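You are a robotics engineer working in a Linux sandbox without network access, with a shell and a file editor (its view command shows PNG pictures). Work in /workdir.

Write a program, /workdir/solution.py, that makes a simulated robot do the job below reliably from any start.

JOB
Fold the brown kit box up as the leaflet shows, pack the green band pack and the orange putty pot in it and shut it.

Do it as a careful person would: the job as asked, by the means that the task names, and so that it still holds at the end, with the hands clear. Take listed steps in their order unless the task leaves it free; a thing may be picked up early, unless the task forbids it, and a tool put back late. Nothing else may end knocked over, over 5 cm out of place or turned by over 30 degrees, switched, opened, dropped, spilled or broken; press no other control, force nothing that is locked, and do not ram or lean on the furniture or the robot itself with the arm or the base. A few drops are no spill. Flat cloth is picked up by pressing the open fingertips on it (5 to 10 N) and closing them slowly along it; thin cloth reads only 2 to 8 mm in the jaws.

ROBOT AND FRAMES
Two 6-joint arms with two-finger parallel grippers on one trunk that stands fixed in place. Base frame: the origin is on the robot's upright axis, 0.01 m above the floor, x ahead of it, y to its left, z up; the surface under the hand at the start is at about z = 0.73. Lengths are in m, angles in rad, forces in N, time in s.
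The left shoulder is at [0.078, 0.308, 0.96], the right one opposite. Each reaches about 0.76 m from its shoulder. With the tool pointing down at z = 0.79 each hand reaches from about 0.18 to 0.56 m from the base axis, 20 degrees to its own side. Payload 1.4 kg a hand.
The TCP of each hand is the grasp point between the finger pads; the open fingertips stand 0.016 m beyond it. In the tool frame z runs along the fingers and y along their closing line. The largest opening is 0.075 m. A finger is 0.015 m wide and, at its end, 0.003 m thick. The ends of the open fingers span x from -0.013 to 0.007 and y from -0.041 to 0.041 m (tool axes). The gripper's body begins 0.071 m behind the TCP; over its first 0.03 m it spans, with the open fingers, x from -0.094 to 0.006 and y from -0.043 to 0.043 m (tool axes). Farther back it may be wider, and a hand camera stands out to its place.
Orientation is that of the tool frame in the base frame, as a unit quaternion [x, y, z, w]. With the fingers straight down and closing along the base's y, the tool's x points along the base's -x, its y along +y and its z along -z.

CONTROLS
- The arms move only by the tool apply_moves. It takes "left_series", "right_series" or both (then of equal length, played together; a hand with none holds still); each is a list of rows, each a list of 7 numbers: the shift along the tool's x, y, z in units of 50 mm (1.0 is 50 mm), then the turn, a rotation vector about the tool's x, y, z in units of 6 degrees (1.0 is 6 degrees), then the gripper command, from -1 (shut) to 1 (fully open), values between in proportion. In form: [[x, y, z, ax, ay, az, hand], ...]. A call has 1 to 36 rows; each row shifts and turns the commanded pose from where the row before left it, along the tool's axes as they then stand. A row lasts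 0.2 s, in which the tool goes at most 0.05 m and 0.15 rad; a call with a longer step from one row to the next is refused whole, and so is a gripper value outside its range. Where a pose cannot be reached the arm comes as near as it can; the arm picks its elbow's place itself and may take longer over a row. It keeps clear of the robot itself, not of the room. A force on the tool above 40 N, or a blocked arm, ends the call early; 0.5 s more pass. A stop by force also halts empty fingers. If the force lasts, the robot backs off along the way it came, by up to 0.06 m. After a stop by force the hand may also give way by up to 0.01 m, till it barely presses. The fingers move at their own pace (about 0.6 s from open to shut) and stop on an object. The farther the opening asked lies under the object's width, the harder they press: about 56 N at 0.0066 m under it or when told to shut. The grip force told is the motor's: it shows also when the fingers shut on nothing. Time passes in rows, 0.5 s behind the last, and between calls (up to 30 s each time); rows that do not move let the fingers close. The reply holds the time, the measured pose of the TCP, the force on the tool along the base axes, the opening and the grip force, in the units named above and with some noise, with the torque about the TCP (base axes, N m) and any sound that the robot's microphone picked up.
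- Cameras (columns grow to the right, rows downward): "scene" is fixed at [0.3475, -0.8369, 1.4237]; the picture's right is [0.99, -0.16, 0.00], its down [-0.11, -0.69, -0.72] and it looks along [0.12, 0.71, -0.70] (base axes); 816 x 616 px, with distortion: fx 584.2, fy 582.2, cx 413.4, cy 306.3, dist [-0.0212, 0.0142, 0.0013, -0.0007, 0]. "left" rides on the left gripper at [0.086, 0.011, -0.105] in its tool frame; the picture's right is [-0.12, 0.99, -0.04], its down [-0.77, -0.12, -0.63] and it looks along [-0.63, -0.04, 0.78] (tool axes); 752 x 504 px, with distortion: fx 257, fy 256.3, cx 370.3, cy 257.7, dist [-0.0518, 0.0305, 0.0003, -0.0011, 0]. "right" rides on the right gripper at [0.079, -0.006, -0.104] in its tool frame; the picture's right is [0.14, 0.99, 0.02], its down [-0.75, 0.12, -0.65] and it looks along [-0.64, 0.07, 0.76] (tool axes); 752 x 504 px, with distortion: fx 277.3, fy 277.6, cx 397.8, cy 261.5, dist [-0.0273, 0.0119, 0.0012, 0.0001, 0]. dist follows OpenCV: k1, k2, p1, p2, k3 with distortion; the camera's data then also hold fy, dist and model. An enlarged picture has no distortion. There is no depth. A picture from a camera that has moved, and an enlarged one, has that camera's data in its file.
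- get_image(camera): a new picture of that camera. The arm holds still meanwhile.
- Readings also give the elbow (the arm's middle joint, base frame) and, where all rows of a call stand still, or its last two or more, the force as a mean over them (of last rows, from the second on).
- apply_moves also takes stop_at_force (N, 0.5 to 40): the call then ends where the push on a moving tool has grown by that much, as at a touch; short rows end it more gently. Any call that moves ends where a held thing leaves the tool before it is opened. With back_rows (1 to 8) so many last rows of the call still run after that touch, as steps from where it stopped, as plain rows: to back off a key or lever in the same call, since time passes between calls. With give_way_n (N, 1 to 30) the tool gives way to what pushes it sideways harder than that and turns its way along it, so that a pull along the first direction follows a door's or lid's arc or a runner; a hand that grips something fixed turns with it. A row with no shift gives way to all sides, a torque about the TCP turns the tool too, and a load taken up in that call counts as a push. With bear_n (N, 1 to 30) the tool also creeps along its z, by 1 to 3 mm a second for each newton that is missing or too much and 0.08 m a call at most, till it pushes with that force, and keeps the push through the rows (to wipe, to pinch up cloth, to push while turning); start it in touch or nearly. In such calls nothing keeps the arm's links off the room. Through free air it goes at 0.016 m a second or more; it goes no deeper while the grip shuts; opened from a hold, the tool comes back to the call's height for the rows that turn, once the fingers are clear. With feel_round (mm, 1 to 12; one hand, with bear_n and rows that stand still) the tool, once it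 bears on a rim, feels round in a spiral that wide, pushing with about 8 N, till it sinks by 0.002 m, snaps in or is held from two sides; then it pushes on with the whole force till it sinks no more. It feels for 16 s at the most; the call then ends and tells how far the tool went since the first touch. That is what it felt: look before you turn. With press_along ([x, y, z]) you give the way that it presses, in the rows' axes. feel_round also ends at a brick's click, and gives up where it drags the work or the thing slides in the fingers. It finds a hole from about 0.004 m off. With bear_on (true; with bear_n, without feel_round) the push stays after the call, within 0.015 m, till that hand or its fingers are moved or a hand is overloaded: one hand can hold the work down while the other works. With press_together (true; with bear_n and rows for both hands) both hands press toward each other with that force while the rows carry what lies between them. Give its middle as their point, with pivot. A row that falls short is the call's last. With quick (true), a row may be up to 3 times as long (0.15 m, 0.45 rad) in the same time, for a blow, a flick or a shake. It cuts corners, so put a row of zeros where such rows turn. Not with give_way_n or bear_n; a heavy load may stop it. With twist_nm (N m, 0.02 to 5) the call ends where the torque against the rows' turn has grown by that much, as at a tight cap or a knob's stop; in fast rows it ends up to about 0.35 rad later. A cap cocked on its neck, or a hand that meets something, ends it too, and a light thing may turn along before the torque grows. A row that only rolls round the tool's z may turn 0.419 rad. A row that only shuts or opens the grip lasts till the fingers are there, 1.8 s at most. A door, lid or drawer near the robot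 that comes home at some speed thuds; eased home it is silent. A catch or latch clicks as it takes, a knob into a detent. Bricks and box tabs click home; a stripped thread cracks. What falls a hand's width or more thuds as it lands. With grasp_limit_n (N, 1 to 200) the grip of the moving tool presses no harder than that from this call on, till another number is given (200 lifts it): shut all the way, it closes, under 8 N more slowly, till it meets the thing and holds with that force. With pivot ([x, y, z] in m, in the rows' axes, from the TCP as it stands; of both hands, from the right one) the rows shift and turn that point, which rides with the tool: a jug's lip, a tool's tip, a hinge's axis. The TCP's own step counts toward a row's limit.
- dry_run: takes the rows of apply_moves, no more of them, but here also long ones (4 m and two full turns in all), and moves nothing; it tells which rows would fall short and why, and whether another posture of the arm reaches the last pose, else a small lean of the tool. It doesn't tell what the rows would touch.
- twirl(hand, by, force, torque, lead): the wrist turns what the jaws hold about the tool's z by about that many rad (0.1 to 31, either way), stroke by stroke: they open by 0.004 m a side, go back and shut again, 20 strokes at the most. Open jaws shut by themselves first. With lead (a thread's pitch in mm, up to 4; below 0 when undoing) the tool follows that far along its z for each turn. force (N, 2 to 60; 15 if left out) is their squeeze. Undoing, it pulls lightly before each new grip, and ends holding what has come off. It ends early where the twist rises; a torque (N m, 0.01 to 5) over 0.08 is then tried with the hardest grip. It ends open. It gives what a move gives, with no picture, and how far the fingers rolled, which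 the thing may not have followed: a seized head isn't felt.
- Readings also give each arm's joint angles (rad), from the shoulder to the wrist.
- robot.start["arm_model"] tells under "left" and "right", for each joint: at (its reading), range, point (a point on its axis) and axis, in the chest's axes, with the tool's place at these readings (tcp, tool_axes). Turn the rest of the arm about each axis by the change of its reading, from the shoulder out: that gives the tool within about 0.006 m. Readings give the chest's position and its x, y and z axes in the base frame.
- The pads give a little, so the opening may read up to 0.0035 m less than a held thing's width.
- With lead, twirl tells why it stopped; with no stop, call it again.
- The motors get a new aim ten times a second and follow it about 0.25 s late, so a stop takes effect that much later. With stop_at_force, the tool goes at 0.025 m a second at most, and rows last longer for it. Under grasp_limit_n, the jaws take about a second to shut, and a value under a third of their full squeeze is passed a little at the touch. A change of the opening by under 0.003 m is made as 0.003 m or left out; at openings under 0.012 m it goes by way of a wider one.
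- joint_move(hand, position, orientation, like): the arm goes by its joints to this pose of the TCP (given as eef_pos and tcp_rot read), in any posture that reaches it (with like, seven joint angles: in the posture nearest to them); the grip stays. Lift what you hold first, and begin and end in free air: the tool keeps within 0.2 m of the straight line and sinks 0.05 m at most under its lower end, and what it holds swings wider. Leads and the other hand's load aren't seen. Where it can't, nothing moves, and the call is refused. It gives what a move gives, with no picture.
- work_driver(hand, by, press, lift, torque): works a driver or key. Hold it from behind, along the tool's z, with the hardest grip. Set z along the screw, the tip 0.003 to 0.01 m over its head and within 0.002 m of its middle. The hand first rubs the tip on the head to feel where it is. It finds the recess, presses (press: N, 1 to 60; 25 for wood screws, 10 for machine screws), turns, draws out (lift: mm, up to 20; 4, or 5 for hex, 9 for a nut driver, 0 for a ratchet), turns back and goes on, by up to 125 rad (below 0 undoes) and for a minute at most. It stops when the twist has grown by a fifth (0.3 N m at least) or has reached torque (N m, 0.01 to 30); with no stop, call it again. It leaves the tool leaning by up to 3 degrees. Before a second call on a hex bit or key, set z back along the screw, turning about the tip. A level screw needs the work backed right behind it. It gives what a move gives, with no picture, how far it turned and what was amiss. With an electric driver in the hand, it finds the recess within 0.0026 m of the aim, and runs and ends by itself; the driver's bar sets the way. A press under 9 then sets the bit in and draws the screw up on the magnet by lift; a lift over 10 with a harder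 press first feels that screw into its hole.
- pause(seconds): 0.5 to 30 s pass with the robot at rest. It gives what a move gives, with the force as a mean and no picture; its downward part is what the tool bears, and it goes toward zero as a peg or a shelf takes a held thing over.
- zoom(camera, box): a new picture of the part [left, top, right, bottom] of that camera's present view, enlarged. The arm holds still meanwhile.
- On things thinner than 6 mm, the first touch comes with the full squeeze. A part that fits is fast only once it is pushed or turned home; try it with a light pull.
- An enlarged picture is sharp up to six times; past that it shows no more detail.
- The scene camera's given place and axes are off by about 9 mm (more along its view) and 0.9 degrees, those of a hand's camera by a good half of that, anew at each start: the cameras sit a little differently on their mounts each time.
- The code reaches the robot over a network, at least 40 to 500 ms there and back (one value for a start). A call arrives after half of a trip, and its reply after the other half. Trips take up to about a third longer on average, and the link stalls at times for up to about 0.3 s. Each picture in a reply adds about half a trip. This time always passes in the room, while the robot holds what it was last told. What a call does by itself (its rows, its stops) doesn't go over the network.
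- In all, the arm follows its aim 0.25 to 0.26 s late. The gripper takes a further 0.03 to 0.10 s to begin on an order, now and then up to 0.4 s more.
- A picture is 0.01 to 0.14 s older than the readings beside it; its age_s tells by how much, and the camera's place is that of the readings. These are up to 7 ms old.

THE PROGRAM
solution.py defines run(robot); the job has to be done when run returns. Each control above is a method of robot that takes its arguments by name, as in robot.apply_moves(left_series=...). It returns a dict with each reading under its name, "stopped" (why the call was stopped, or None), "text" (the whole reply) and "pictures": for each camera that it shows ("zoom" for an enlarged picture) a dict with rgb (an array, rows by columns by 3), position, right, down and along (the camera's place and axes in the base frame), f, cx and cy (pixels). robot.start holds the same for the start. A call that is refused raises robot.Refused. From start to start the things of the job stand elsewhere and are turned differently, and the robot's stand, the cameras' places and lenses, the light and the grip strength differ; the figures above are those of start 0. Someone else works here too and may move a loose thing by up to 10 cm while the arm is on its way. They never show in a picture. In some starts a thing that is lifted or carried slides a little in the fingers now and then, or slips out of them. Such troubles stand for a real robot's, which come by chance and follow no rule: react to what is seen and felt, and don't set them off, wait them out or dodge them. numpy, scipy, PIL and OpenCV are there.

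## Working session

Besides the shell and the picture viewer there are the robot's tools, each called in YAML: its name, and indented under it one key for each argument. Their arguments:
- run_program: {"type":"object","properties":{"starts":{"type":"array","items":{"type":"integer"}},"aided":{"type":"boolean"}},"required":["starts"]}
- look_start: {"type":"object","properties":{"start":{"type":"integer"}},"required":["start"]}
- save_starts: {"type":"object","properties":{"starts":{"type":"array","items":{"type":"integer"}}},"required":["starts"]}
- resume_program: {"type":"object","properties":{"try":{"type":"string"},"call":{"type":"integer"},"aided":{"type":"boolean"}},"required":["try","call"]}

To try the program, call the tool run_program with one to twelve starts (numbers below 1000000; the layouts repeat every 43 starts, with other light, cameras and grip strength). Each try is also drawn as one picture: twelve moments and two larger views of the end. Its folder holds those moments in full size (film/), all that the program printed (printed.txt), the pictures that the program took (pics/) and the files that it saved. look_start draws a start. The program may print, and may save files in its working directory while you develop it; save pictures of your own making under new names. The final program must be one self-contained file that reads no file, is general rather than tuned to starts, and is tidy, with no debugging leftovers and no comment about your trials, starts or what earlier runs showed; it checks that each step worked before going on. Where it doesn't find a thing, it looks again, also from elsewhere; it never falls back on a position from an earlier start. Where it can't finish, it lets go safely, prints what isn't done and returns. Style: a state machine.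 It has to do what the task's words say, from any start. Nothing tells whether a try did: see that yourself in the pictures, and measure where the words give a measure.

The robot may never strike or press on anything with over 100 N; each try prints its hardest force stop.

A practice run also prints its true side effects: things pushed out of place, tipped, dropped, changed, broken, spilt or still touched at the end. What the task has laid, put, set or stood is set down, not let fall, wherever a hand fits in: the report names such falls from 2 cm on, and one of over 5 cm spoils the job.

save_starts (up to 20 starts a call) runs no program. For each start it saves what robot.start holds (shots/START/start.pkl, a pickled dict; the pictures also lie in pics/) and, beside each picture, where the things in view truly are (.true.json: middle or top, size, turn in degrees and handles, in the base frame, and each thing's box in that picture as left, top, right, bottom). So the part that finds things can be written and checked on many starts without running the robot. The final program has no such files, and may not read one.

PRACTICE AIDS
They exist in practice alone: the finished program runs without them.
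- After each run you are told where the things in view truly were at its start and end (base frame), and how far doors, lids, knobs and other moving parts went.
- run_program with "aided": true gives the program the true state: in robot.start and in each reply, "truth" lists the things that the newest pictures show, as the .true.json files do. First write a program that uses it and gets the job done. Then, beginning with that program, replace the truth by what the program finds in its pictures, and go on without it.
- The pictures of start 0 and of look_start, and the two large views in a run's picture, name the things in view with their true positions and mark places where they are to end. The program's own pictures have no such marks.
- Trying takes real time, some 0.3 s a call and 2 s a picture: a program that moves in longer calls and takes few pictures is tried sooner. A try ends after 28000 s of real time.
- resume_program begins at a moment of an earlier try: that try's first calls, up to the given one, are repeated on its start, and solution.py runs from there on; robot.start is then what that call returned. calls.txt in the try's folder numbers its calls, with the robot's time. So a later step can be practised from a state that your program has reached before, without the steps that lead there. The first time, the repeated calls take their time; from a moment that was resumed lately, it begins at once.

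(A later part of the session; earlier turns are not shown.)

run_program:
  starts: [55,98,93,87,88,90,91,94,96,97]
  aided: true

```text
start 55: the program ran to its end; ended at 1831 s after 795 calls; force stops 0; side effects: none; picture: runs/095_start55/film.png
truly, at the start (base frame, m): brown kit box middle [0.48, -0.078, 0.748], turned -152.0 degrees; green band pack middle [0.686, 0.11, 0.766], turned -92.0 degrees; brown kit box inside top [0.481, -0.08, 0.75], turned -152.0 degrees; orange putty pot middle [0.701, 0.01, 0.769], turned 167.0 degrees; blue plug middle [0.334, 0.462, 0.764], turned 92.0 degrees; red plug middle [0.335, 0.431, 0.764], turned -86.0 degrees; black plug middle [0.337, 0.4, 0.764], turned 92.0 degrees; yellow plug middle [0.339, 0.369, 0.764], turned 92.0 degrees; green plug middle [0.34, 0.338, 0.764], turned 93.0 degrees; suction unit middle [0.444, 0.255, 0.805], turned -177.0 degrees; blue shorts middle [0.53, -0.546, 0.779], its own corners (two of the hem, then the upper outer ends) [[0.479, -0.54, 0.748], [0.492, -0.659, 0.748], [0.6, -0.666, 0.752], [0.618, -0.516, 0.75]], the middle of its top edge [0.553, -0.624, 0.748], 19% lying open; blue lead middle [0.562, 0.474, 0.759]; red lead middle [0.564, 0.443, 0.759]; brown kit box right lid wing middle [0.486, -0.318, 0.748], turned to 0.0 degrees (shut 90.0, open 0.0); black lead middle [0.566, 0.411, 0.759]; yellow lead middle [0.568, 0.381, 0.759]
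truly, at the end (base frame, m): brown kit box middle [0.401, -0.04, 0.748], turned -177.0 degrees; blue plug middle [0.334, 0.462, 0.764], turned 92.0 degrees; red plug middle [0.335, 0.431, 0.764], turned -86.0 degrees; black plug middle [0.337, 0.4, 0.764], turned 92.0 degrees; suction unit middle [0.444, 0.255, 0.805], turned -177.0 degrees; blue shorts middle [0.53, -0.546, 0.779], its own corners (two of the hem, then the upper outer ends) [[0.479, -0.54, 0.748], [0.492, -0.659, 0.748], [0.6, -0.666, 0.752], [0.618, -0.516, 0.75]], the middle of its top edge [0.553, -0.624, 0.748], 19% lying open; blue lead middle [0.562, 0.474, 0.759]; red lead middle [0.564, 0.443, 0.759]; black lead middle [0.566, 0.411, 0.759]; electrotherapy board middle [0.569, 0.352, 0.752], turned -177.0 degrees; brown kit box right back ear middle [0.344, -0.122, 0.775], turned to 89.7 degrees (shut 90.0, open 0.0); brown kit box back wall middle [0.406, -0.122, 0.775], turned to 87.8 degrees (shut 90.0, open 0.0)
truly, parts that move: brown kit box right lid wing turns from 90 (shut) to 0 (open) degrees: 0 at the start, 0 to 160.3 on the way, 93.8 at the end; brown kit box right back ear turns from 90 (shut) to 0 (open) degrees: 0 at the start, -27.7 to 158.3 on the way, 89.7 at the end; brown kit box back wall turns from 90 (shut) to 0 (open) degrees: -0 at the start, -3.1 to 90.6 on the way, 87.8 at the end; brown kit box right side turns from 90 (shut) to 0 (open) degrees: 0 at the start, 0 to 146.2 on the way, 89.7 at the end; brown kit box front wall turns from 90 (shut) to 0 (open) degrees: -0 at the start, -0 to 91.8 on the way, 89.6 at the end; brown kit box left side turns from 90 (shut) to 0 (open) degrees: 0 at the start, 0 to 144.6 on the way, 89.7 at the end; brown kit box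 wall top turns from 90 (shut) to 0 (open) degrees: -0 at the start, -0 to 83.7 on the way, 79.4 at the end; brown kit box right front ear turns from 90 (shut) to 0 (open) degrees: -0 at the start, -27.8 to 135 on the way, 89.6 at the end

start 98: the program ran to its end; ended at 1572 s after 754 calls; force stops 0; side effects: none; picture: runs/095_start98/film.png
truly, at the start (base frame, m): brown kit box middle [0.48, -0.078, 0.748], turned -152.0 degrees; green band pack middle [0.686, 0.11, 0.765], turned -92.0 degrees; brown kit box inside top [0.481, -0.08, 0.749], turned -152.0 degrees; orange putty pot middle [0.701, 0.01, 0.768], turned 167.0 degrees; blue plug middle [0.334, 0.462, 0.763], turned 92.0 degrees; red plug middle [0.335, 0.431, 0.763], turned -86.0 degrees; black plug middle [0.337, 0.4, 0.763], turned 92.0 degrees; yellow plug middle [0.339, 0.369, 0.763], turned 92.0 degrees; green plug middle [0.34, 0.338, 0.763], turned 93.0 degrees; brown kit box right side middle [0.376, -0.134, 0.748], turned to 0.0 degrees (shut 90.0, open 0.0); brown kit box right front ear middle [0.326, -0.039, 0.748], turned to -0.0 degrees (shut 90.0, open 0.0); brown kit box right back ear middle [0.427, -0.229, 0.748], turned to 0.0 degrees (shut 90.0, open 0.0); suction unit middle [0.444, 0.255, 0.805], turned -177.0 degrees; brown kit box front wall middle [0.43, 0.017, 0.748], turned to -0.0 degrees (shut 90.0, open 0.0); brown kit box back wall middle [0.531, -0.174, 0.748], turned to -0.0 degrees (shut 90.0, open 0.0); brown kit box wall top middle [0.416, 0.044, 0.748], turned to -0.0 degrees (shut 90.0, open 0.0)
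truly, at the end (base frame, m): brown kit box middle [0.4, -0.045, 0.748], turned -177.0 degrees; blue shorts middle [0.53, -0.546, 0.779], its own corners (two of the hem, then the upper outer ends) [[0.479, -0.54, 0.747], [0.492, -0.659, 0.747], [0.6, -0.666, 0.751], [0.618, -0.516, 0.749]], the middle of its top edge [0.553, -0.624, 0.747], 19% lying open; suction unit middle [0.444, 0.255, 0.805], turned -177.0 degrees; red lead middle [0.564, 0.443, 0.759]; black lead middle [0.566, 0.411, 0.759]; yellow lead middle [0.568, 0.381, 0.759]; green lead middle [0.569, 0.35, 0.759]; electrotherapy board middle [0.569, 0.352, 0.751], turned -177.0 degrees; brown kit box right back ear middle [0.343, -0.127, 0.774], turned to 89.5 degrees (shut 90.0, open 0.0); brown kit box back wall middle [0.405, -0.128, 0.774], turned to 87.8 degrees (shut 90.0, open 0.0)
truly, parts that move: brown kit box right side turns from 90 (shut) to 0 (open) degrees: 0 at the start, 0 to 148.5 on the way, 90 at the end; brown kit box right front ear turns from 90 (shut) to 0 (open) degrees: -0 at the start, -35.4 to 133.6 on the way, 89.6 at the end; brown kit box right back ear turns from 90 (shut) to 0 (open) degrees: 0 at the start, -35.4 to 163.8 on the way, 89.5 at the end; brown kit box front wall turns from 90 (shut) to 0 (open) degrees: -0 at the start, -0 to 92.1 on the way, 89.6 at the end; brown kit box back wall turns from 90 (shut) to 0 (open) degrees: -0 at the start, -1.4 to 90.6 on the way, 87.8 at the end; brown kit box wall top turns from 90 (shut) to 0 (open) degrees: -0 at the start, -0 to 83.1 on the way, 79.3 at the end; brown kit box right lid wing turns from 90 (shut) to 0 (open) degrees: 0 at the start, 0 to 163.3 on the way, 95 at the end; brown kit box left side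 turns from 90 (shut) to 0 (open) degrees: 0 at the start, 0 to 140.1 on the way, 89.7 at the end

start 93: the program ran to its end; ended at 1600 s after 550 calls; force stops 3, the hardest at 90 N; side effects: none; picture: runs/095_start93/film.png
truly, at the start (base frame, m): brown kit box middle [0.295, -0.149, 0.738], turned 176.0 degrees; green band pack middle [0.514, 0.027, 0.756], turned 102.0 degrees; brown kit box inside top [0.295, -0.15, 0.74], turned 176.0 degrees; orange putty pot middle [0.531, -0.071, 0.759], turned 116.0 degrees; red plug middle [0.212, 0.418, 0.754], turned -95.0 degrees; brown kit box left back ear middle [0.405, -0.264, 0.738], turned to -0.0 degrees (shut 90.0, open 0.0); black plug middle [0.208, 0.387, 0.754], turned 83.0 degrees; blue plug middle [0.215, 0.449, 0.754], turned 83.0 degrees; yellow plug middle [0.205, 0.357, 0.754], turned 83.0 degrees; brown kit box left lid wing middle [0.388, -0.37, 0.739], turned to -0.0 degrees (shut 90.0, open 0.0); green plug middle [0.202, 0.326, 0.754], turned 83.0 degrees; suction unit middle [0.29, 0.227, 0.795], turned 174.0 degrees; brown kit box back wall middle [0.288, -0.257, 0.738], turned to 0.0 degrees (shut 90.0, open 0.0); red lead middle [0.439, 0.393, 0.75]; blue lead middle [0.442, 0.424, 0.75]; black lead middle [0.436, 0.362, 0.75]
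truly, at the end (base frame, m): brown kit box middle [0.346, -0.101, 0.738], turned -173.0 degrees; green band pack middle [0.514, 0.027, 0.756], turned 103.0 degrees; brown kit box inside top [0.347, -0.103, 0.74], turned -173.0 degrees; orange putty pot middle [0.531, -0.071, 0.759], turned 116.0 degrees; blue shorts middle [0.243, -0.58, 0.769], its own corners (two of the hem, then the upper outer ends) [[0.193, -0.566, 0.738], [0.19, -0.687, 0.738], [0.297, -0.708, 0.742], [0.335, -0.562, 0.739]], the middle of its top edge [0.255, -0.66, 0.738], 18% lying open; blue plug middle [0.215, 0.449, 0.754], turned 83.0 degrees; brown kit box right lid wing middle [0.267, -0.324, 0.747], turned to 0.2 degrees (shut 90.0, open 0.0); brown kit box lid flap middle [0.385, -0.405, 0.739], turned to 7.9 degrees (shut 90.0, open 0.0); blue lead middle [0.442, 0.424, 0.75]; brown kit box lid middle [0.373, -0.307, 0.747], turned to -26.1 degrees (shut 90.0, open 0.0); suction unit middle [0.29, 0.227, 0.795], turned 174.0 degrees; brown kit box right back ear middle [0.261, -0.22, 0.764], turned to -11.1 degrees (shut 90.0, open 0.0); electrotherapy board middle [0.429, 0.302, 0.742], turned 174.0 degrees; brown kit box left lid wing middle [0.48, -0.297, 0.747], turned to 0.2 degrees (shut 90.0, open 0.0); brown kit box back wall middle [0.36, -0.207, 0.747], turned to 19.5 degrees (shut 90.0, open 0.0); brown kit box left back ear middle [0.461, -0.195, 0.763], turned to -8.4 degrees (shut 90.0, open 0.0)
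truly, parts that move: brown kit box left back ear turns from 90 (shut) to 0 (open) degrees: -0 at the start, -13.5 to -0 on the way, -8.4 at the end; brown kit box left lid wing turns from 90 (shut) to 0 (open) degrees: -0 at the start, -0 to 0.2 on the way, 0.2 at the end; brown kit box back wall turns from 90 (shut) to 0 (open) degrees: 0 at the start, -0.3 to 19.7 on the way, 19.5 at the end; brown kit box lid turns from 90 (shut) to 0 (open) degrees: 0.5 at the start, -28.2 to 0.5 on the way, -26.1 at the end; brown kit box left side turns from 90 (shut) to 0 (open) degrees: -0 at the start, -0 to 137.7 on the way, 75.8 at the end; brown kit box lid flap turns from 90 (shut) to 0 (open) degrees: 0.1 at the start, 0.1 to 11.6 on the way, 7.9 at the end; brown kit box right side turns from 90 (shut) to 0 (open) degrees: 0 at the start, 0 to 145 on the way, 85.3 at the end; brown kit box front wall turns from 90 (shut) to 0 (open) degrees: 0 at the start, -0.1 to 2.2 on the way, 0 at the end
Not done: turning the ears in, and all that follows it (the far back ear panel does not stay folded).

start 87: the program ran to its end; ended at 1060 s after 540 calls; force stops 0; side effects: none; picture: runs/095_start87/film.png
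truly, at the start (base frame, m): brown kit box middle [0.369, -0.184, 0.75], turned 178.0 degrees; green band pack middle [0.562, 0.032, 0.768], turned 136.0 degrees; brown kit box inside top [0.369, -0.186, 0.752], turned 178.0 degrees; orange putty pot middle [0.577, -0.098, 0.771], turned 116.0 degrees; blue plug middle [0.243, 0.411, 0.766], turned 87.0 degrees; red plug middle [0.241, 0.38, 0.766], turned -91.0 degrees; black plug middle [0.24, 0.349, 0.766], turned 87.0 degrees; yellow plug middle [0.239, 0.318, 0.766], turned 87.0 degrees; brown kit box back wall middle [0.365, -0.292, 0.75], turned to 0.1 degrees (shut 90.0, open 0.0); brown kit box right side middle [0.251, -0.179, 0.75], turned to 0.0 degrees (shut 90.0, open 0.0); brown kit box right back ear middle [0.247, -0.287, 0.75], turned to 0.0 degrees (shut 90.0, open 0.0); green plug middle [0.238, 0.288, 0.766], turned 87.0 degrees; blue lead middle [0.471, 0.402, 0.762]; suction unit middle [0.333, 0.195, 0.807], turned 178.0 degrees; brown kit box lid middle [0.361, -0.395, 0.751], turned to 0.5 degrees (shut 90.0, open 0.0); red lead middle [0.47, 0.371, 0.762]
truly, at the end (base frame, m): brown kit box middle [0.392, -0.106, 0.75], turned 172.0 degrees; green band pack middle [0.563, 0.032, 0.768], turned 136.0 degrees; brown kit box inside top [0.392, -0.108, 0.752], turned 172.0 degrees; orange putty pot middle [0.577, -0.098, 0.771], turned 116.0 degrees; brown kit box wall top middle [0.404, -0.029, 0.804], turned to 82.2 degrees (shut 90.0, open 0.0); brown kit box inner wall middle [0.403, -0.032, 0.778], turned to 97.0 degrees (shut 90.0, open 0.0); brown kit box front wall middle [0.404, -0.025, 0.777], turned to 89.5 degrees (shut 90.0, open 0.0); brown kit box left side middle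 [0.483, -0.12, 0.777], turned to 88.9 degrees (shut 90.0, open 0.0); brown kit box right side middle [0.301, -0.093, 0.777], turned to 88.9 degrees (shut 90.0, open 0.0); brown kit box left back ear middle [0.443, -0.194, 0.778], turned to 86.9 degrees (shut 90.0, open 0.0); brown kit box right back ear middle [0.319, -0.174, 0.778], turned to 91.0 degrees (shut 90.0, open 0.0); brown kit box right front ear middle [0.342, -0.02, 0.777], turned to 89.6 degrees (shut 90.0, open 0.0); brown kit box back wall middle [0.377, -0.213, 0.752], turned to 3.0 degrees (shut 90.0, open 0.0); kit goods board middle [0.568, -0.018, 0.754], turned -82.0 degrees; blue plug middle [0.243, 0.411, 0.766], turned 87.0 degrees; red plug middle [0.241, 0.38, 0.766], turned -91.0 degrees
truly, parts that move: brown kit box back wall turns from 90 (shut) to 0 (open) degrees: 0.1 at the start, -0.1 to 4.7 on the way, 3 at the end; brown kit box right side turns from 90 (shut) to 0 (open) degrees: 0 at the start, 0 to 139.6 on the way, 88.9 at the end; brown kit box right back ear turns from 90 (shut) to 0 (open) degrees: 0 at the start, -10.3 to 156.9 on the way, 91 at the end; brown kit box lid turns from 90 (shut) to 0 (open) degrees: 0.5 at the start, -11 to 0.6 on the way, -4.1 at the end; brown kit box front wall turns from 90 (shut) to 0 (open) degrees: -0 at the start, -0 to 93.5 on the way, 89.5 at the end; brown kit box right lid wing turns from 90 (shut) to 0 (open) degrees: -0 at the start, -0 to 0.2 on the way, 0.2 at the end; brown kit box right front ear turns from 90 (shut) to 0 (open) degrees: -0 at the start, -10.3 to 132.7 on the way, 89.6 at the end; brown kit box left side turns from 90 (shut) to 0 (open) degrees: 0 at the start, 0 to 144.1 on the way, 88.9 at the end

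start 88: the program ran to its end; ended at 1008 s after 444 calls; force stops 0; side effects: none; picture: runs/095_start88/film.png
truly, at the start (base frame, m): brown kit box middle [0.436, -0.22, 0.746], turned -158.0 degrees; green band pack middle [0.61, 0.029, 0.763], turned -65.0 degrees; brown kit box inside top [0.436, -0.222, 0.748], turned -158.0 degrees; orange putty pot middle [0.621, -0.087, 0.766], turned -177.0 degrees; blue plug middle [0.227, 0.376, 0.761], turned 93.0 degrees; red plug middle [0.229, 0.345, 0.761], turned -85.0 degrees; black plug middle [0.231, 0.314, 0.761], turned 93.0 degrees; yellow plug middle [0.233, 0.283, 0.761], turned 93.0 degrees; green plug middle [0.235, 0.253, 0.761], turned 93.0 degrees; blue lead middle [0.455, 0.391, 0.757]; red lead middle [0.457, 0.36, 0.757]; brown kit box right side middle [0.326, -0.264, 0.746], turned to 0.0 degrees (shut 90.0, open 0.0); black lead middle [0.459, 0.328, 0.757]; brown kit box right back ear middle [0.366, -0.364, 0.747], turned to 0.3 degrees (shut 90.0, open 0.0); yellow lead middle [0.461, 0.298, 0.757]; suction unit middle [0.339, 0.171, 0.803], turned -176.0 degrees
truly, at the end (base frame, m): brown kit box middle [0.396, -0.109, 0.746], turned -178.0 degrees; green band pack middle [0.61, 0.029, 0.763], turned -65.0 degrees; brown kit box inside top [0.396, -0.111, 0.748], turned -178.0 degrees; orange putty pot middle [0.621, -0.087, 0.766], turned -177.0 degrees; brown kit box wall top middle [0.393, -0.031, 0.799], turned to 90.0 degrees (shut 90.0, open 0.0); brown kit box inner wall middle [0.393, -0.035, 0.773], turned to 89.2 degrees (shut 90.0, open 0.0); brown kit box right side middle [0.304, -0.113, 0.773], turned to 89.4 degrees (shut 90.0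, open 0.0); brown kit box front wall middle [0.392, -0.028, 0.773], turned to 89.5 degrees (shut 90.0, open 0.0); brown kit box right back ear middle [0.336, -0.187, 0.773], turned to 96.2 degrees (shut 90.0, open 0.0); brown kit box right front ear middle [0.33, -0.033, 0.773], turned to 89.6 degrees (shut 90.0, open 0.0); brown kit box left side middle [0.487, -0.106, 0.773], turned to 89.2 degrees (shut 90.0, open 0.0); brown kit box left back ear middle [0.461, -0.181, 0.773], turned to 98.4 degrees (shut 90.0, open 0.0); brown kit box left front ear middle [0.455, -0.028, 0.773], turned to 89.6 degrees (shut 90.0, open 0.0); brown kit box back wall middle [0.4, -0.217, 0.746], turned to -0.0 degrees (shut 90.0, open 0.0); brown kit box lid middle [0.404, -0.32, 0.746], turned to 0.0 degrees (shut 90.0, open 0.0); blue plug middle [0.227, 0.376, 0.761], turned 92.0 degrees
truly, parts that move: brown kit box right side turns from 90 (shut) to 0 (open) degrees: 0 at the start, 0 to 146.8 on the way, 89.4 at the end; brown kit box right back ear turns from 90 (shut) to 0 (open) degrees: 0.3 at the start, -27.9 to 162.8 on the way, 96.2 at the end; brown kit box right front ear turns from 90 (shut) to 0 (open) degrees: 0.3 at the start, -27.9 to 134.4 on the way, 89.6 at the end; brown kit box back wall turns from 90 (shut) to 0 (open) degrees: 0.3 at the start, -1.9 to 2.5 on the way, -0 at the end; brown kit box right lid wing turns from 90 (shut) to 0 (open) degrees: 0 at the start, 0 to 0.3 on the way, 0.3 at the end; brown kit box front wall turns from 90 (shut) to 0 (open) degrees: 0.1 at the start, 0 to 92.3 on the way, 89.5 at the end; brown kit box wall top turns from 90 (shut) to 0 (open) degrees: 0 at the start, -0.2 to 93.2 on the way, 90 at the end; brown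 kit box left side turns from 90 (shut) to 0 (open) degrees: -0 at the start, -0 to 139.3 on the way, 89.2 at the end

start 90: the program ran to its end; ended at 1048 s after 563 calls; force stops 0; side effects: none; picture: runs/095_start90/film.png
truly, at the start (base frame, m): brown kit box middle [0.43, -0.198, 0.744], turned -163.0 degrees; green band pack middle [0.607, 0.01, 0.761], turned -83.0 degrees; brown kit box inside top [0.43, -0.2, 0.745], turned -163.0 degrees; orange putty pot middle [0.64, -0.081, 0.764], turned -60.0 degrees; blue plug middle [0.235, 0.346, 0.759], turned 92.0 degrees; brown kit box right side middle [0.317, -0.234, 0.744], turned to 0.0 degrees (shut 90.0, open 0.0); red plug middle [0.237, 0.315, 0.759], turned -86.0 degrees; brown kit box right front ear middle [0.285, -0.131, 0.744], turned to -0.0 degrees (shut 90.0, open 0.0); black plug middle [0.238, 0.284, 0.759], turned 92.0 degrees; brown kit box front wall middle [0.397, -0.095, 0.744], turned to -0.0 degrees (shut 90.0, open 0.0); brown kit box right back ear middle [0.35, -0.336, 0.744], turned to 0.0 degrees (shut 90.0, open 0.0); brown kit box wall top middle [0.388, -0.067, 0.744], turned to -0.0 degrees (shut 90.0, open 0.0); yellow plug middle [0.24, 0.253, 0.759], turned 92.0 degrees; brown kit box back wall middle [0.462, -0.302, 0.744], turned to -0.0 degrees (shut 90.0, open 0.0); brown kit box inner wall middle [0.38, -0.039, 0.744], turned to -0.0 degrees (shut 90.0, open 0.0); blue lead middle [0.463, 0.359, 0.755]
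truly, at the end (base frame, m): brown kit box middle [0.383, -0.159, 0.744], turned 162.0 degrees; green band pack middle [0.607, 0.01, 0.761], turned -83.0 degrees; brown kit box inside top [0.382, -0.16, 0.745], turned 162.0 degrees; orange putty pot middle [0.64, -0.081, 0.764], turned -60.0 degrees; brown kit box wall top middle [0.407, -0.084, 0.797], turned to 81.9 degrees (shut 90.0, open 0.0); brown kit box inner wall middle [0.406, -0.088, 0.772], turned to 97.2 degrees (shut 90.0, open 0.0); brown kit box front wall middle [0.408, -0.081, 0.77], turned to 89.5 degrees (shut 90.0, open 0.0); brown kit box right side middle [0.295, -0.13, 0.77], turned to 89.0 degrees (shut 90.0, open 0.0); brown kit box left side middle [0.47, -0.187, 0.77], turned to 89.0 degrees (shut 90.0, open 0.0); brown kit box right front ear middle [0.348, -0.065, 0.771], turned to 89.6 degrees (shut 90.0, open 0.0); brown kit box left back ear middle [0.42, -0.249, 0.771], turned to 98.2 degrees (shut 90.0, open 0.0); brown kit box right back ear middle [0.299, -0.214, 0.771], turned to 88.9 degrees (shut 90.0, open 0.0); brown kit box left front ear middle [0.467, -0.104, 0.771], turned to 89.6 degrees (shut 90.0, open 0.0); brown kit box back wall middle [0.349, -0.262, 0.744], turned to -0.0 degrees (shut 90.0, open 0.0); brown kit box lid middle [0.317, -0.359, 0.744], turned to 0.0 degrees (shut 90.0, open 0.0); brown kit box right lid wing middle [0.214, -0.329, 0.744], turned to 0.1 degrees (shut 90.0, open 0.0)
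truly, parts that move: brown kit box right side turns from 90 (shut) to 0 (open) degrees: 0 at the start, 0 to 146.8 on the way, 89 at the end; brown kit box right front ear turns from 90 (shut) to 0 (open) degrees: -0 at the start, -27.9 to 131.1 on the way, 89.6 at the end; brown kit box front wall turns from 90 (shut) to 0 (open) degrees: -0 at the start, -1.1 to 93.6 on the way, 89.5 at the end; brown kit box right back ear turns from 90 (shut) to 0 (open) degrees: 0 at the start, -27.9 to 151.9 on the way, 88.9 at the end; brown kit box wall top turns from 90 (shut) to 0 (open) degrees: -0 at the start, -0.1 to 83.4 on the way, 81.9 at the end; brown kit box back wall turns from 90 (shut) to 0 (open) degrees: -0 at the start, -1.6 to 1.1 on the way, -0 at the end; brown kit box inner wall turns from 90 (shut) to 0 (open) degrees: -0 at the start, -1.9 to 121.8 on the way, 97.2 at the end; brown kit box left side turns from 90 (shut) to 0 (open) degrees: 0 at the start, 0 to 144.5 on the way, 89 at the end

start 91: the program ran to its end; ended at 1160 s after 474 calls; force stops 0; side effects: none; picture: runs/095_start91/film.png
truly, at the start (base frame, m): brown kit box middle [0.433, -0.054, 0.736], turned -155.0 degrees; green band pack middle [0.614, 0.173, 0.753], turned 96.0 degrees; brown kit box inside top [0.434, -0.055, 0.737], turned -155.0 degrees; orange putty pot middle [0.596, 0.072, 0.756], turned -12.0 degrees; suction unit middle [0.344, 0.324, 0.793], turned -175.0 degrees; brown kit box inner wall middle [0.363, 0.098, 0.736], turned to 0.0 degrees (shut 90.0, open 0.0); brown kit box wall top middle [0.375, 0.072, 0.736], turned to 0.0 degrees (shut 90.0, open 0.0); brown kit box right side middle [0.326, -0.103, 0.736],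 turned to -0.0 degrees (shut 90.0, open 0.0); brown kit box front wall middle [0.388, 0.045, 0.736], turned to -0.0 degrees (shut 90.0, open 0.0); brown kit box right front ear middle [0.281, -0.006, 0.736], turned to -0.0 degrees (shut 90.0, open 0.0); brown kit box right back ear middle [0.371, -0.201, 0.736], turned to 0.0 degrees (shut 90.0, open 0.0); brown kit box left front ear middle [0.495, 0.094, 0.736], turned to -0.0 degrees (shut 90.0, open 0.0); green plug middle [0.239, 0.404, 0.751], turned 94.0 degrees; brown kit box back wall middle [0.479, -0.152, 0.736], turned to -0.0 degrees (shut 90.0, open 0.0); yellow plug middle [0.236, 0.435, 0.751], turned 94.0 degrees; brown kit box right lid wing middle [0.426, -0.293, 0.736], turned to 0.0 degrees (shut 90.0, open 0.0)
truly, at the end (base frame, m): brown kit box middle [0.406, 0.005, 0.736], turned 174.0 degrees; green band pack middle [0.614, 0.173, 0.753], turned 96.0 degrees; brown kit box inside top [0.406, 0.003, 0.738], turned 174.0 degrees; orange putty pot middle [0.596, 0.072, 0.756], turned -12.0 degrees; brown kit box wall top middle [0.415, 0.083, 0.789], turned to 88.8 degrees (shut 90.0, open 0.0); brown kit box inner wall middle [0.414, 0.079, 0.763], turned to 90.4 degrees (shut 90.0, open 0.0); brown kit box front wall middle [0.415, 0.086, 0.763], turned to 89.5 degrees (shut 90.0, open 0.0); brown kit box right side middle [0.315, 0.015, 0.763], turned to 89.1 degrees (shut 90.0, open 0.0); brown kit box left side middle [0.497, -0.005, 0.763], turned to 89.1 degrees (shut 90.0, open 0.0); brown kit box right back ear middle [0.335, -0.064, 0.763], turned to 93.7 degrees (shut 90.0, open 0.0); brown kit box left back ear middle [0.46, -0.078, 0.763], turned to 94.4 degrees (shut 90.0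, open 0.0); brown kit box right front ear middle [0.352, 0.09, 0.763], turned to 89.6 degrees (shut 90.0, open 0.0); brown kit box left front ear middle [0.477, 0.076, 0.763], turned to 89.6 degrees (shut 90.0, open 0.0); brown kit box back wall middle [0.394, -0.103, 0.736], turned to -0.0 degrees (shut 90.0, open 0.0); brown kit box lid middle [0.383, -0.205, 0.736], turned to 0.0 degrees (shut 90.0, open 0.0); blue plug middle [0.229, 0.527, 0.751], turned 94.0 degrees
truly, parts that move: brown kit box inner wall turns from 90 (shut) to 0 (open) degrees: 0 at the start, -2.1 to 111.7 on the way, 90.4 at the end; brown kit box wall top turns from 90 (shut) to 0 (open) degrees: 0 at the start, 0 to 88.8 on the way, 88.8 at the end; brown kit box right side turns from 90 (shut) to 0 (open) degrees: -0 at the start, -0 to 143.5 on the way, 89.1 at the end; brown kit box front wall turns from 90 (shut) to 0 (open) degrees: -0 at the start, -0 to 94.9 on the way, 89.5 at the end; brown kit box right front ear turns from 90 (shut) to 0 (open) degrees: -0 at the start, -20.4 to 134.3 on the way, 89.6 at the end; brown kit box right back ear turns from 90 (shut) to 0 (open) degrees: 0 at the start, -20.3 to 159.2 on the way, 93.7 at the end; brown kit box left front ear turns from 90 (shut) to 0 (open) degrees: -0 at the start, -5.7 to 141.3 on the way, 89.6 at the end; brown kit box back wall turns from 90 (shut) to 0 (open) degrees: -0 at the start, -3.1 to 2.4 on the way, -0 at the end

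start 94: the program ran to its end; ended at 1173 s after 531 calls; force stops 0; side effects: none; picture: runs/095_start94/film.png
truly, at the start (base frame, m): brown kit box middle [0.279, -0.178, 0.743], turned 166.0 degrees; green band pack middle [0.519, -0.016, 0.761], turned 83.0 degrees; brown kit box inside top [0.279, -0.18, 0.745], turned 166.0 degrees; orange putty pot middle [0.52, -0.129, 0.764], turned -70.0 degrees; brown kit box back wall middle [0.253, -0.283, 0.743], turned to -0.0 degrees (shut 90.0, open 0.0); brown kit box left back ear middle [0.368, -0.31, 0.743], turned to 0.0 degrees (shut 90.0, open 0.0); blue plug middle [0.22, 0.37, 0.759], turned 82.0 degrees; brown kit box left side middle [0.394, -0.206, 0.743], turned to 0.0 degrees (shut 90.0, open 0.0); red plug middle [0.216, 0.339, 0.759], turned -95.0 degrees; black plug middle [0.213, 0.309, 0.759], turned 83.0 degrees; brown kit box lid middle [0.229, -0.383, 0.743], turned to 0.0 degrees (shut 90.0, open 0.0); brown kit box left lid wing middle [0.333, -0.412, 0.743], turned to 0.0 degrees (shut 90.0, open 0.0); yellow plug middle [0.209, 0.278, 0.759], turned 82.0 degrees; brown kit box right back ear middle [0.139, -0.255, 0.743], turned to 0.0 degrees (shut 90.0, open 0.0); blue lead middle [0.447, 0.344, 0.755]; brown kit box right side middle [0.164, -0.15, 0.743], turned to 0.0 degrees (shut 90.0, open 0.0)
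truly, at the end (base frame, m): brown kit box middle [0.353, -0.17, 0.744], turned 179.0 degrees; green band pack middle [0.523, -0.015, 0.761], turned 83.0 degrees; brown kit box inside top [0.353, -0.172, 0.745], turned 179.0 degrees; orange putty pot middle [0.524, -0.128, 0.764], turned -70.0 degrees; brown kit box wall top middle [0.355, -0.092, 0.796], turned to 94.5 degrees (shut 90.0, open 0.0); brown kit box inner wall middle [0.355, -0.095, 0.77], turned to 84.7 degrees (shut 90.0, open 0.0); brown kit box front wall middle [0.355, -0.088, 0.77], turned to 89.5 degrees (shut 90.0, open 0.0); brown kit box left side middle [0.445, -0.172, 0.77], turned to 89.8 degrees (shut 90.0, open 0.0); brown kit box left back ear middle [0.414, -0.246, 0.77], turned to 97.7 degrees (shut 90.0, open 0.0); brown kit box right side middle [0.261, -0.168, 0.77], turned to 89.8 degrees (shut 90.0, open 0.0); brown kit box right back ear middle [0.289, -0.246, 0.77], turned to 91.0 degrees (shut 90.0, open 0.0); brown kit box right front ear middle [0.293, -0.09, 0.77], turned to 89.6 degrees (shut 90.0, open 0.0); brown kit box back wall middle [0.35, -0.278, 0.744], turned to -0.0 degrees (shut 90.0, open 0.0); kit goods board middle [0.523, -0.072, 0.747], turned -96.0 degrees; brown kit box lid middle [0.347, -0.381, 0.743], turned to 0.0 degrees (shut 90.0, open 0.0); brown kit box left lid wing middle [0.455, -0.387, 0.744], turned to 0.1 degrees (shut 90.0, open 0.0)
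truly, parts that move: brown kit box back wall turns from 90 (shut) to 0 (open) degrees: -0 at the start, -1 to 1.9 on the way, -0 at the end; brown kit box left back ear turns from 90 (shut) to 0 (open) degrees: 0 at the start, -27.4 to 166.4 on the way, 97.7 at the end; brown kit box left side turns from 90 (shut) to 0 (open) degrees: 0 at the start, 0 to 147.2 on the way, 89.8 at the end; brown kit box lid turns from 90 (shut) to 0 (open) degrees: 0 at the start, -0.1 to 0.9 on the way, 0 at the end; brown kit box left lid wing turns from 90 (shut) to 0 (open) degrees: 0 at the start, 0 to 0.1 on the way, 0.1 at the end; brown kit box right back ear turns from 90 (shut) to 0 (open) degrees: 0 at the start, -21.1 to 156.8 on the way, 91 at the end; brown kit box right side turns from 90 (shut) to 0 (open) degrees: 0 at the start, 0 to 143.8 on the way, 89.8 at the end; brown kit box front wall turns from 90 (shut) to 0 (open) degrees: -0 at the start, -1.3 to 91.1 on the way, 89.5 at the end

start 96: the program ran to its end; ended at 1263 s after 583 calls; force stops 0; side effects: none; picture: runs/095_start96/film.png
truly, at the start (base frame, m): brown kit box middle [0.431, -0.194, 0.733], turned 175.0 degrees; green band pack middle [0.686, -0.003, 0.75], turned -87.0 degrees; brown kit box inside top [0.431, -0.195, 0.734], turned 175.0 degrees; orange putty pot middle [0.675, -0.12, 0.753], turned -61.0 degrees; suction unit middle [0.422, 0.167, 0.79], turned -178.0 degrees; brown kit box right back ear middle [0.303, -0.29, 0.733], turned to 0.0 degrees (shut 90.0, open 0.0); brown kit box back wall middle [0.421, -0.301, 0.733], turned to -0.0 degrees (shut 90.0, open 0.0); brown kit box right lid wing middle [0.304, -0.397, 0.733], turned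 to 0.0 degrees (shut 90.0, open 0.0); brown kit box right front ear middle [0.324, -0.075, 0.733], turned to -0.0 degrees (shut 90.0, open 0.0); brown kit box inner wall middle [0.447, -0.027, 0.733], turned to -0.0 degrees (shut 90.0, open 0.0); green plug middle [0.321, 0.252, 0.748], turned 92.0 degrees; brown kit box right side middle [0.313, -0.182, 0.733], turned to 0.0 degrees (shut 90.0, open 0.0); brown kit box wall top middle [0.444, -0.056, 0.733], turned to -0.0 degrees (shut 90.0, open 0.0); brown kit box lid middle [0.411, -0.404, 0.733], turned to 0.0 degrees (shut 90.0, open 0.0); yellow plug middle [0.32, 0.282, 0.748], turned 91.0 degrees; brown kit box front wall middle [0.441, -0.086, 0.733], turned to -0.0 degrees (shut 90.0, open 0.0)
truly, at the end (base frame, m): brown kit box middle [0.422, -0.142, 0.733], turned 174.0 degrees; green band pack middle [0.686, -0.003, 0.75], turned -87.0 degrees; brown kit box inside top [0.422, -0.144, 0.734], turned 174.0 degrees; orange putty pot middle [0.675, -0.12, 0.753], turned -61.0 degrees; brown kit box wall top middle [0.43, -0.064, 0.785], turned to 92.6 degrees (shut 90.0, open 0.0); brown kit box inner wall middle [0.43, -0.068, 0.759], turned to 86.6 degrees (shut 90.0, open 0.0); brown kit box front wall middle [0.43, -0.061, 0.759], turned to 89.5 degrees (shut 90.0, open 0.0); brown kit box left side middle [0.513, -0.152, 0.759], turned to 89.6 degrees (shut 90.0, open 0.0); brown kit box left back ear middle [0.476, -0.224, 0.759], turned to 95.0 degrees (shut 90.0, open 0.0); brown kit box right side middle [0.331, -0.132, 0.759], turned to 89.6 degrees (shut 90.0, open 0.0); brown kit box right back ear middle [0.352, -0.21, 0.759], turned to 96.1 degrees (shut 90.0, open 0.0); brown kit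 box left front ear middle [0.492, -0.071, 0.759], turned to 89.6 degrees (shut 90.0, open 0.0); brown kit box right front ear middle [0.368, -0.058, 0.759], turned to 89.6 degrees (shut 90.0, open 0.0); brown kit box back wall middle [0.41, -0.25, 0.733], turned to 0.1 degrees (shut 90.0, open 0.0); brown kit box lid middle [0.4, -0.352, 0.733], turned to -0.1 degrees (shut 90.0, open 0.0); brown kit box left lid wing middle [0.506, -0.367, 0.733], turned to 0.1 degrees (shut 90.0, open 0.0)
truly, parts that move: brown kit box right back ear turns from 90 (shut) to 0 (open) degrees: 0 at the start, -16.4 to 165 on the way, 96.1 at the end; brown kit box back wall turns from 90 (shut) to 0 (open) degrees: -0 at the start, -2.2 to 1.4 on the way, 0.1 at the end; brown kit box right lid wing turns from 90 (shut) to 0 (open) degrees: 0 at the start, 0 to 0.1 on the way, 0.1 at the end; brown kit box right front ear turns from 90 (shut) to 0 (open) degrees: -0 at the start, -16.5 to 124.1 on the way, 89.6 at the end; brown kit box inner wall turns from 90 (shut) to 0 (open) degrees: -0 at the start, -0 to 111.6 on the way, 86.6 at the end; brown kit box right side turns from 90 (shut) to 0 (open) degrees: 0 at the start, 0 to 142.1 on the way, 89.6 at the end; brown kit box wall top turns from 90 (shut) to 0 (open) degrees: -0 at the start, -0.3 to 93.4 on the way, 92.6 at the end; brown kit box lid turns from 90 (shut) to 0 (open) degrees: 0 at the start, -0.5 to 0.5 on the way, -0.1 at the end

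start 97: the program ran to its end; ended at 1520 s after 649 calls; force stops 0; side effects: kit box is still touched; picture: runs/095_start97/film.png
truly, at the start (base frame, m): brown kit box middle [0.347, -0.08, 0.747], turned 164.0 degrees; green band pack middle [0.606, 0.036, 0.764], turned 111.0 degrees; brown kit box inside top [0.346, -0.082, 0.748], turned 164.0 degrees; orange putty pot middle [0.574, -0.08, 0.767], turned -146.0 degrees; brown kit box right front ear middle [0.263, 0.056, 0.747], turned to -0.0 degrees (shut 90.0, open 0.0); suction unit middle [0.38, 0.219, 0.804], turned 174.0 degrees; brown kit box wall top middle [0.385, 0.053, 0.747], turned to -0.0 degrees (shut 90.0, open 0.0); brown kit box back wall middle [0.317, -0.184, 0.747], turned to -0.0 degrees (shut 90.0, open 0.0); brown kit box front wall middle [0.377, 0.024, 0.747], turned to -0.0 degrees (shut 90.0, open 0.0); brown kit box inner wall middle [0.393, 0.081, 0.747], turned to -0.0 degrees (shut 90.0, open 0.0); brown kit box right side middle [0.233, -0.048, 0.747], turned to -0.0 degrees (shut 90.0, open 0.0); brown kit box right back ear middle [0.204, -0.151, 0.747], turned to 0.0 degrees (shut 90.0, open 0.0); brown kit box lid middle [0.289, -0.283, 0.747], turned to 0.0 degrees (shut 90.0, open 0.0); brown kit box left back ear middle [0.431, -0.216, 0.747], turned to 0.0 degrees (shut 90.0, open 0.0); brown kit box left side middle [0.461, -0.113, 0.747], turned to 0.0 degrees (shut 90.0, open 0.0); brown kit box right lid wing middle [0.185, -0.257, 0.747], turned to 0.0 degrees (shut 90.0, open 0.0)
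truly, at the end (base frame, m): brown kit box middle [0.218, -0.389, 0.843], turned 175.0 degrees; green band pack middle [0.606, 0.036, 0.764], turned 111.0 degrees; orange putty pot middle [0.574, -0.08, 0.767], turned -146.0 degrees; brown kit box left back ear middle [0.282, -0.472, 0.859], turned to 91.7 degrees (shut 90.0, open 0.0); brown kit box back wall middle [0.208, -0.497, 0.845], turned to -0.9 degrees (shut 90.0, open 0.0); brown kit box right back ear middle [0.12, -0.487, 0.894], turned to -1.8 degrees (shut 90.0, open 0.0); brown kit box left side middle [0.316, -0.397, 0.847], turned to 82.1 degrees (shut 90.0, open 0.0); brown kit box right side middle [0.13, -0.38, 0.892], turned to 78.0 degrees (shut 90.0, open 0.0); brown kit box lid middle [0.199, -0.599, 0.845], turned to -0.7 degrees (shut 90.0, open 0.0); brown kit box inner wall middle [0.24, -0.295, 0.896], turned to 67.0 degrees (shut 90.0, open 0.0); brown kit box left front ear middle [0.297, -0.312, 0.856], turned to 79.8 degrees (shut 90.0, open 0.0); brown kit box left lid wing middle [0.303, -0.612, 0.82], turned to 0.5 degrees (shut 90.0, open 0.0); brown kit box front wall middle [0.231, -0.289, 0.861], turned to 47.4 degrees (shut 90.0, open 0.0); brown kit box right lid wing middle [0.094, -0.593, 0.87], turned to 0.4 degrees (shut 90.0, open 0.0); brown kit box wall top middle [0.238, -0.272, 0.882], turned to 41.7 degrees (shut 90.0, open 0.0); blue plug middle [0.304, 0.44, 0.762], turned 83.0 degrees
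truly, parts that move: brown kit box right front ear turns from 90 (shut) to 0 (open) degrees: -0 at the start, -28 to 130.7 on the way, 80.3 at the end; brown kit box wall top turns from 90 (shut) to 0 (open) degrees: -0 at the start, -0.2 to 81.4 on the way, 41.7 at the end; brown kit box back wall turns from 90 (shut) to 0 (open) degrees: -0 at the start, -2.5 to 1.2 on the way, -0.9 at the end; brown kit box front wall turns from 90 (shut) to 0 (open) degrees: -0 at the start, -0 to 92.6 on the way, 47.4 at the end; brown kit box inner wall turns from 90 (shut) to 0 (open) degrees: -0 at the start, -11.7 to 124 on the way, 67 at the end; brown kit box right side turns from 90 (shut) to 0 (open) degrees: -0 at the start, -0 to 146.8 on the way, 78 at the end; brown kit box right back ear turns from 90 (shut) to 0 (open) degrees: 0 at the start, -30.3 to 163.1 on the way, -1.8 at the end; brown kit box lid turns from 90 (shut) to 0 (open) degrees: 0 at the start, -1 to 2 on the way, -0.7 at the end
Not done: turning in a back ear that has been pushed out again, and all that follows it (the box does not look as expected).
```

```bash
cd /workdir && ./S 095 2>&1 | cut -c1-260 | head -120; wc src/*.py
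```

```text
55 sides@19 ears@158 front@266 back_ears@394 wings@400 back@605 pack@661 shut@740 check@779 None@787 
87 sides@21 uncover@73 sides@95 ears@151 front@259 [#376 sabotage] back_ears@515 wings@522 
88 sides@21 [#21 hands have no room for next step] ears@162 front@290 [#403 sabotage] back_ears@427 wings@433 
90 sides@20 ears@144 front@299 [#416 sabotage] back_ears@538 wings@545 
91 sides@19 ears@180 front@285 [#358 jaws do not hold rolled wall] [#437 sabotage] back_ears@458 wings@463 
93 sides@21 uncover@87 [#99 a move was cut short] [#122 box does not look as expected] [#142 right hand's way is barred] [#161 right hand's way is barred] [#180 right hand's way is barred] [#207 a move was cut short] [#235 a move was cut short] sides@273 ears@
94 sides@21 bring_out@21 sides@32 ears@177 [#289 left arm finds no free way] front@355 [#479 sabotage] back_ears@514 wings@520 
96 sides@21 [#150 fingertips came down on something else] ears@270 [#374 left arm finds no free way] front@423 [#543 sabotage] back_ears@562 wings@570 
97 sides@20 ears@162 front@281 [#402 sabotage] back_ears@545 [#552 box does not look as expected] [#559 box does not look as expected] [#568 box does not look as expected] [#575 box does not look as expected] [#582 box does not look as expected] [#589 box does
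98 sides@19 ears@131 front@239 back_ears@356 wings@362 back@565 pack@621 shut@702 check@738 None@746 
   218   1046   7888 src/a_geom.py
    76    420   3347 src/b_box.py
   250   1238  11291 src/c_belief.py
   232   1619  12853 src/d_fit.py
   220   1245  10557 src/e_room.py
   237   1249  12006 src/f_rig.py
   400   2214  17170 src/g_strokes.py
   604   3294  30465 src/h_skills.py
   249   1703  13893 src/i_table.py
   315   1793  15040 src/j_pack.py
   388   2030  18769 src/k_job.py
  3189  17851 153279 total
```

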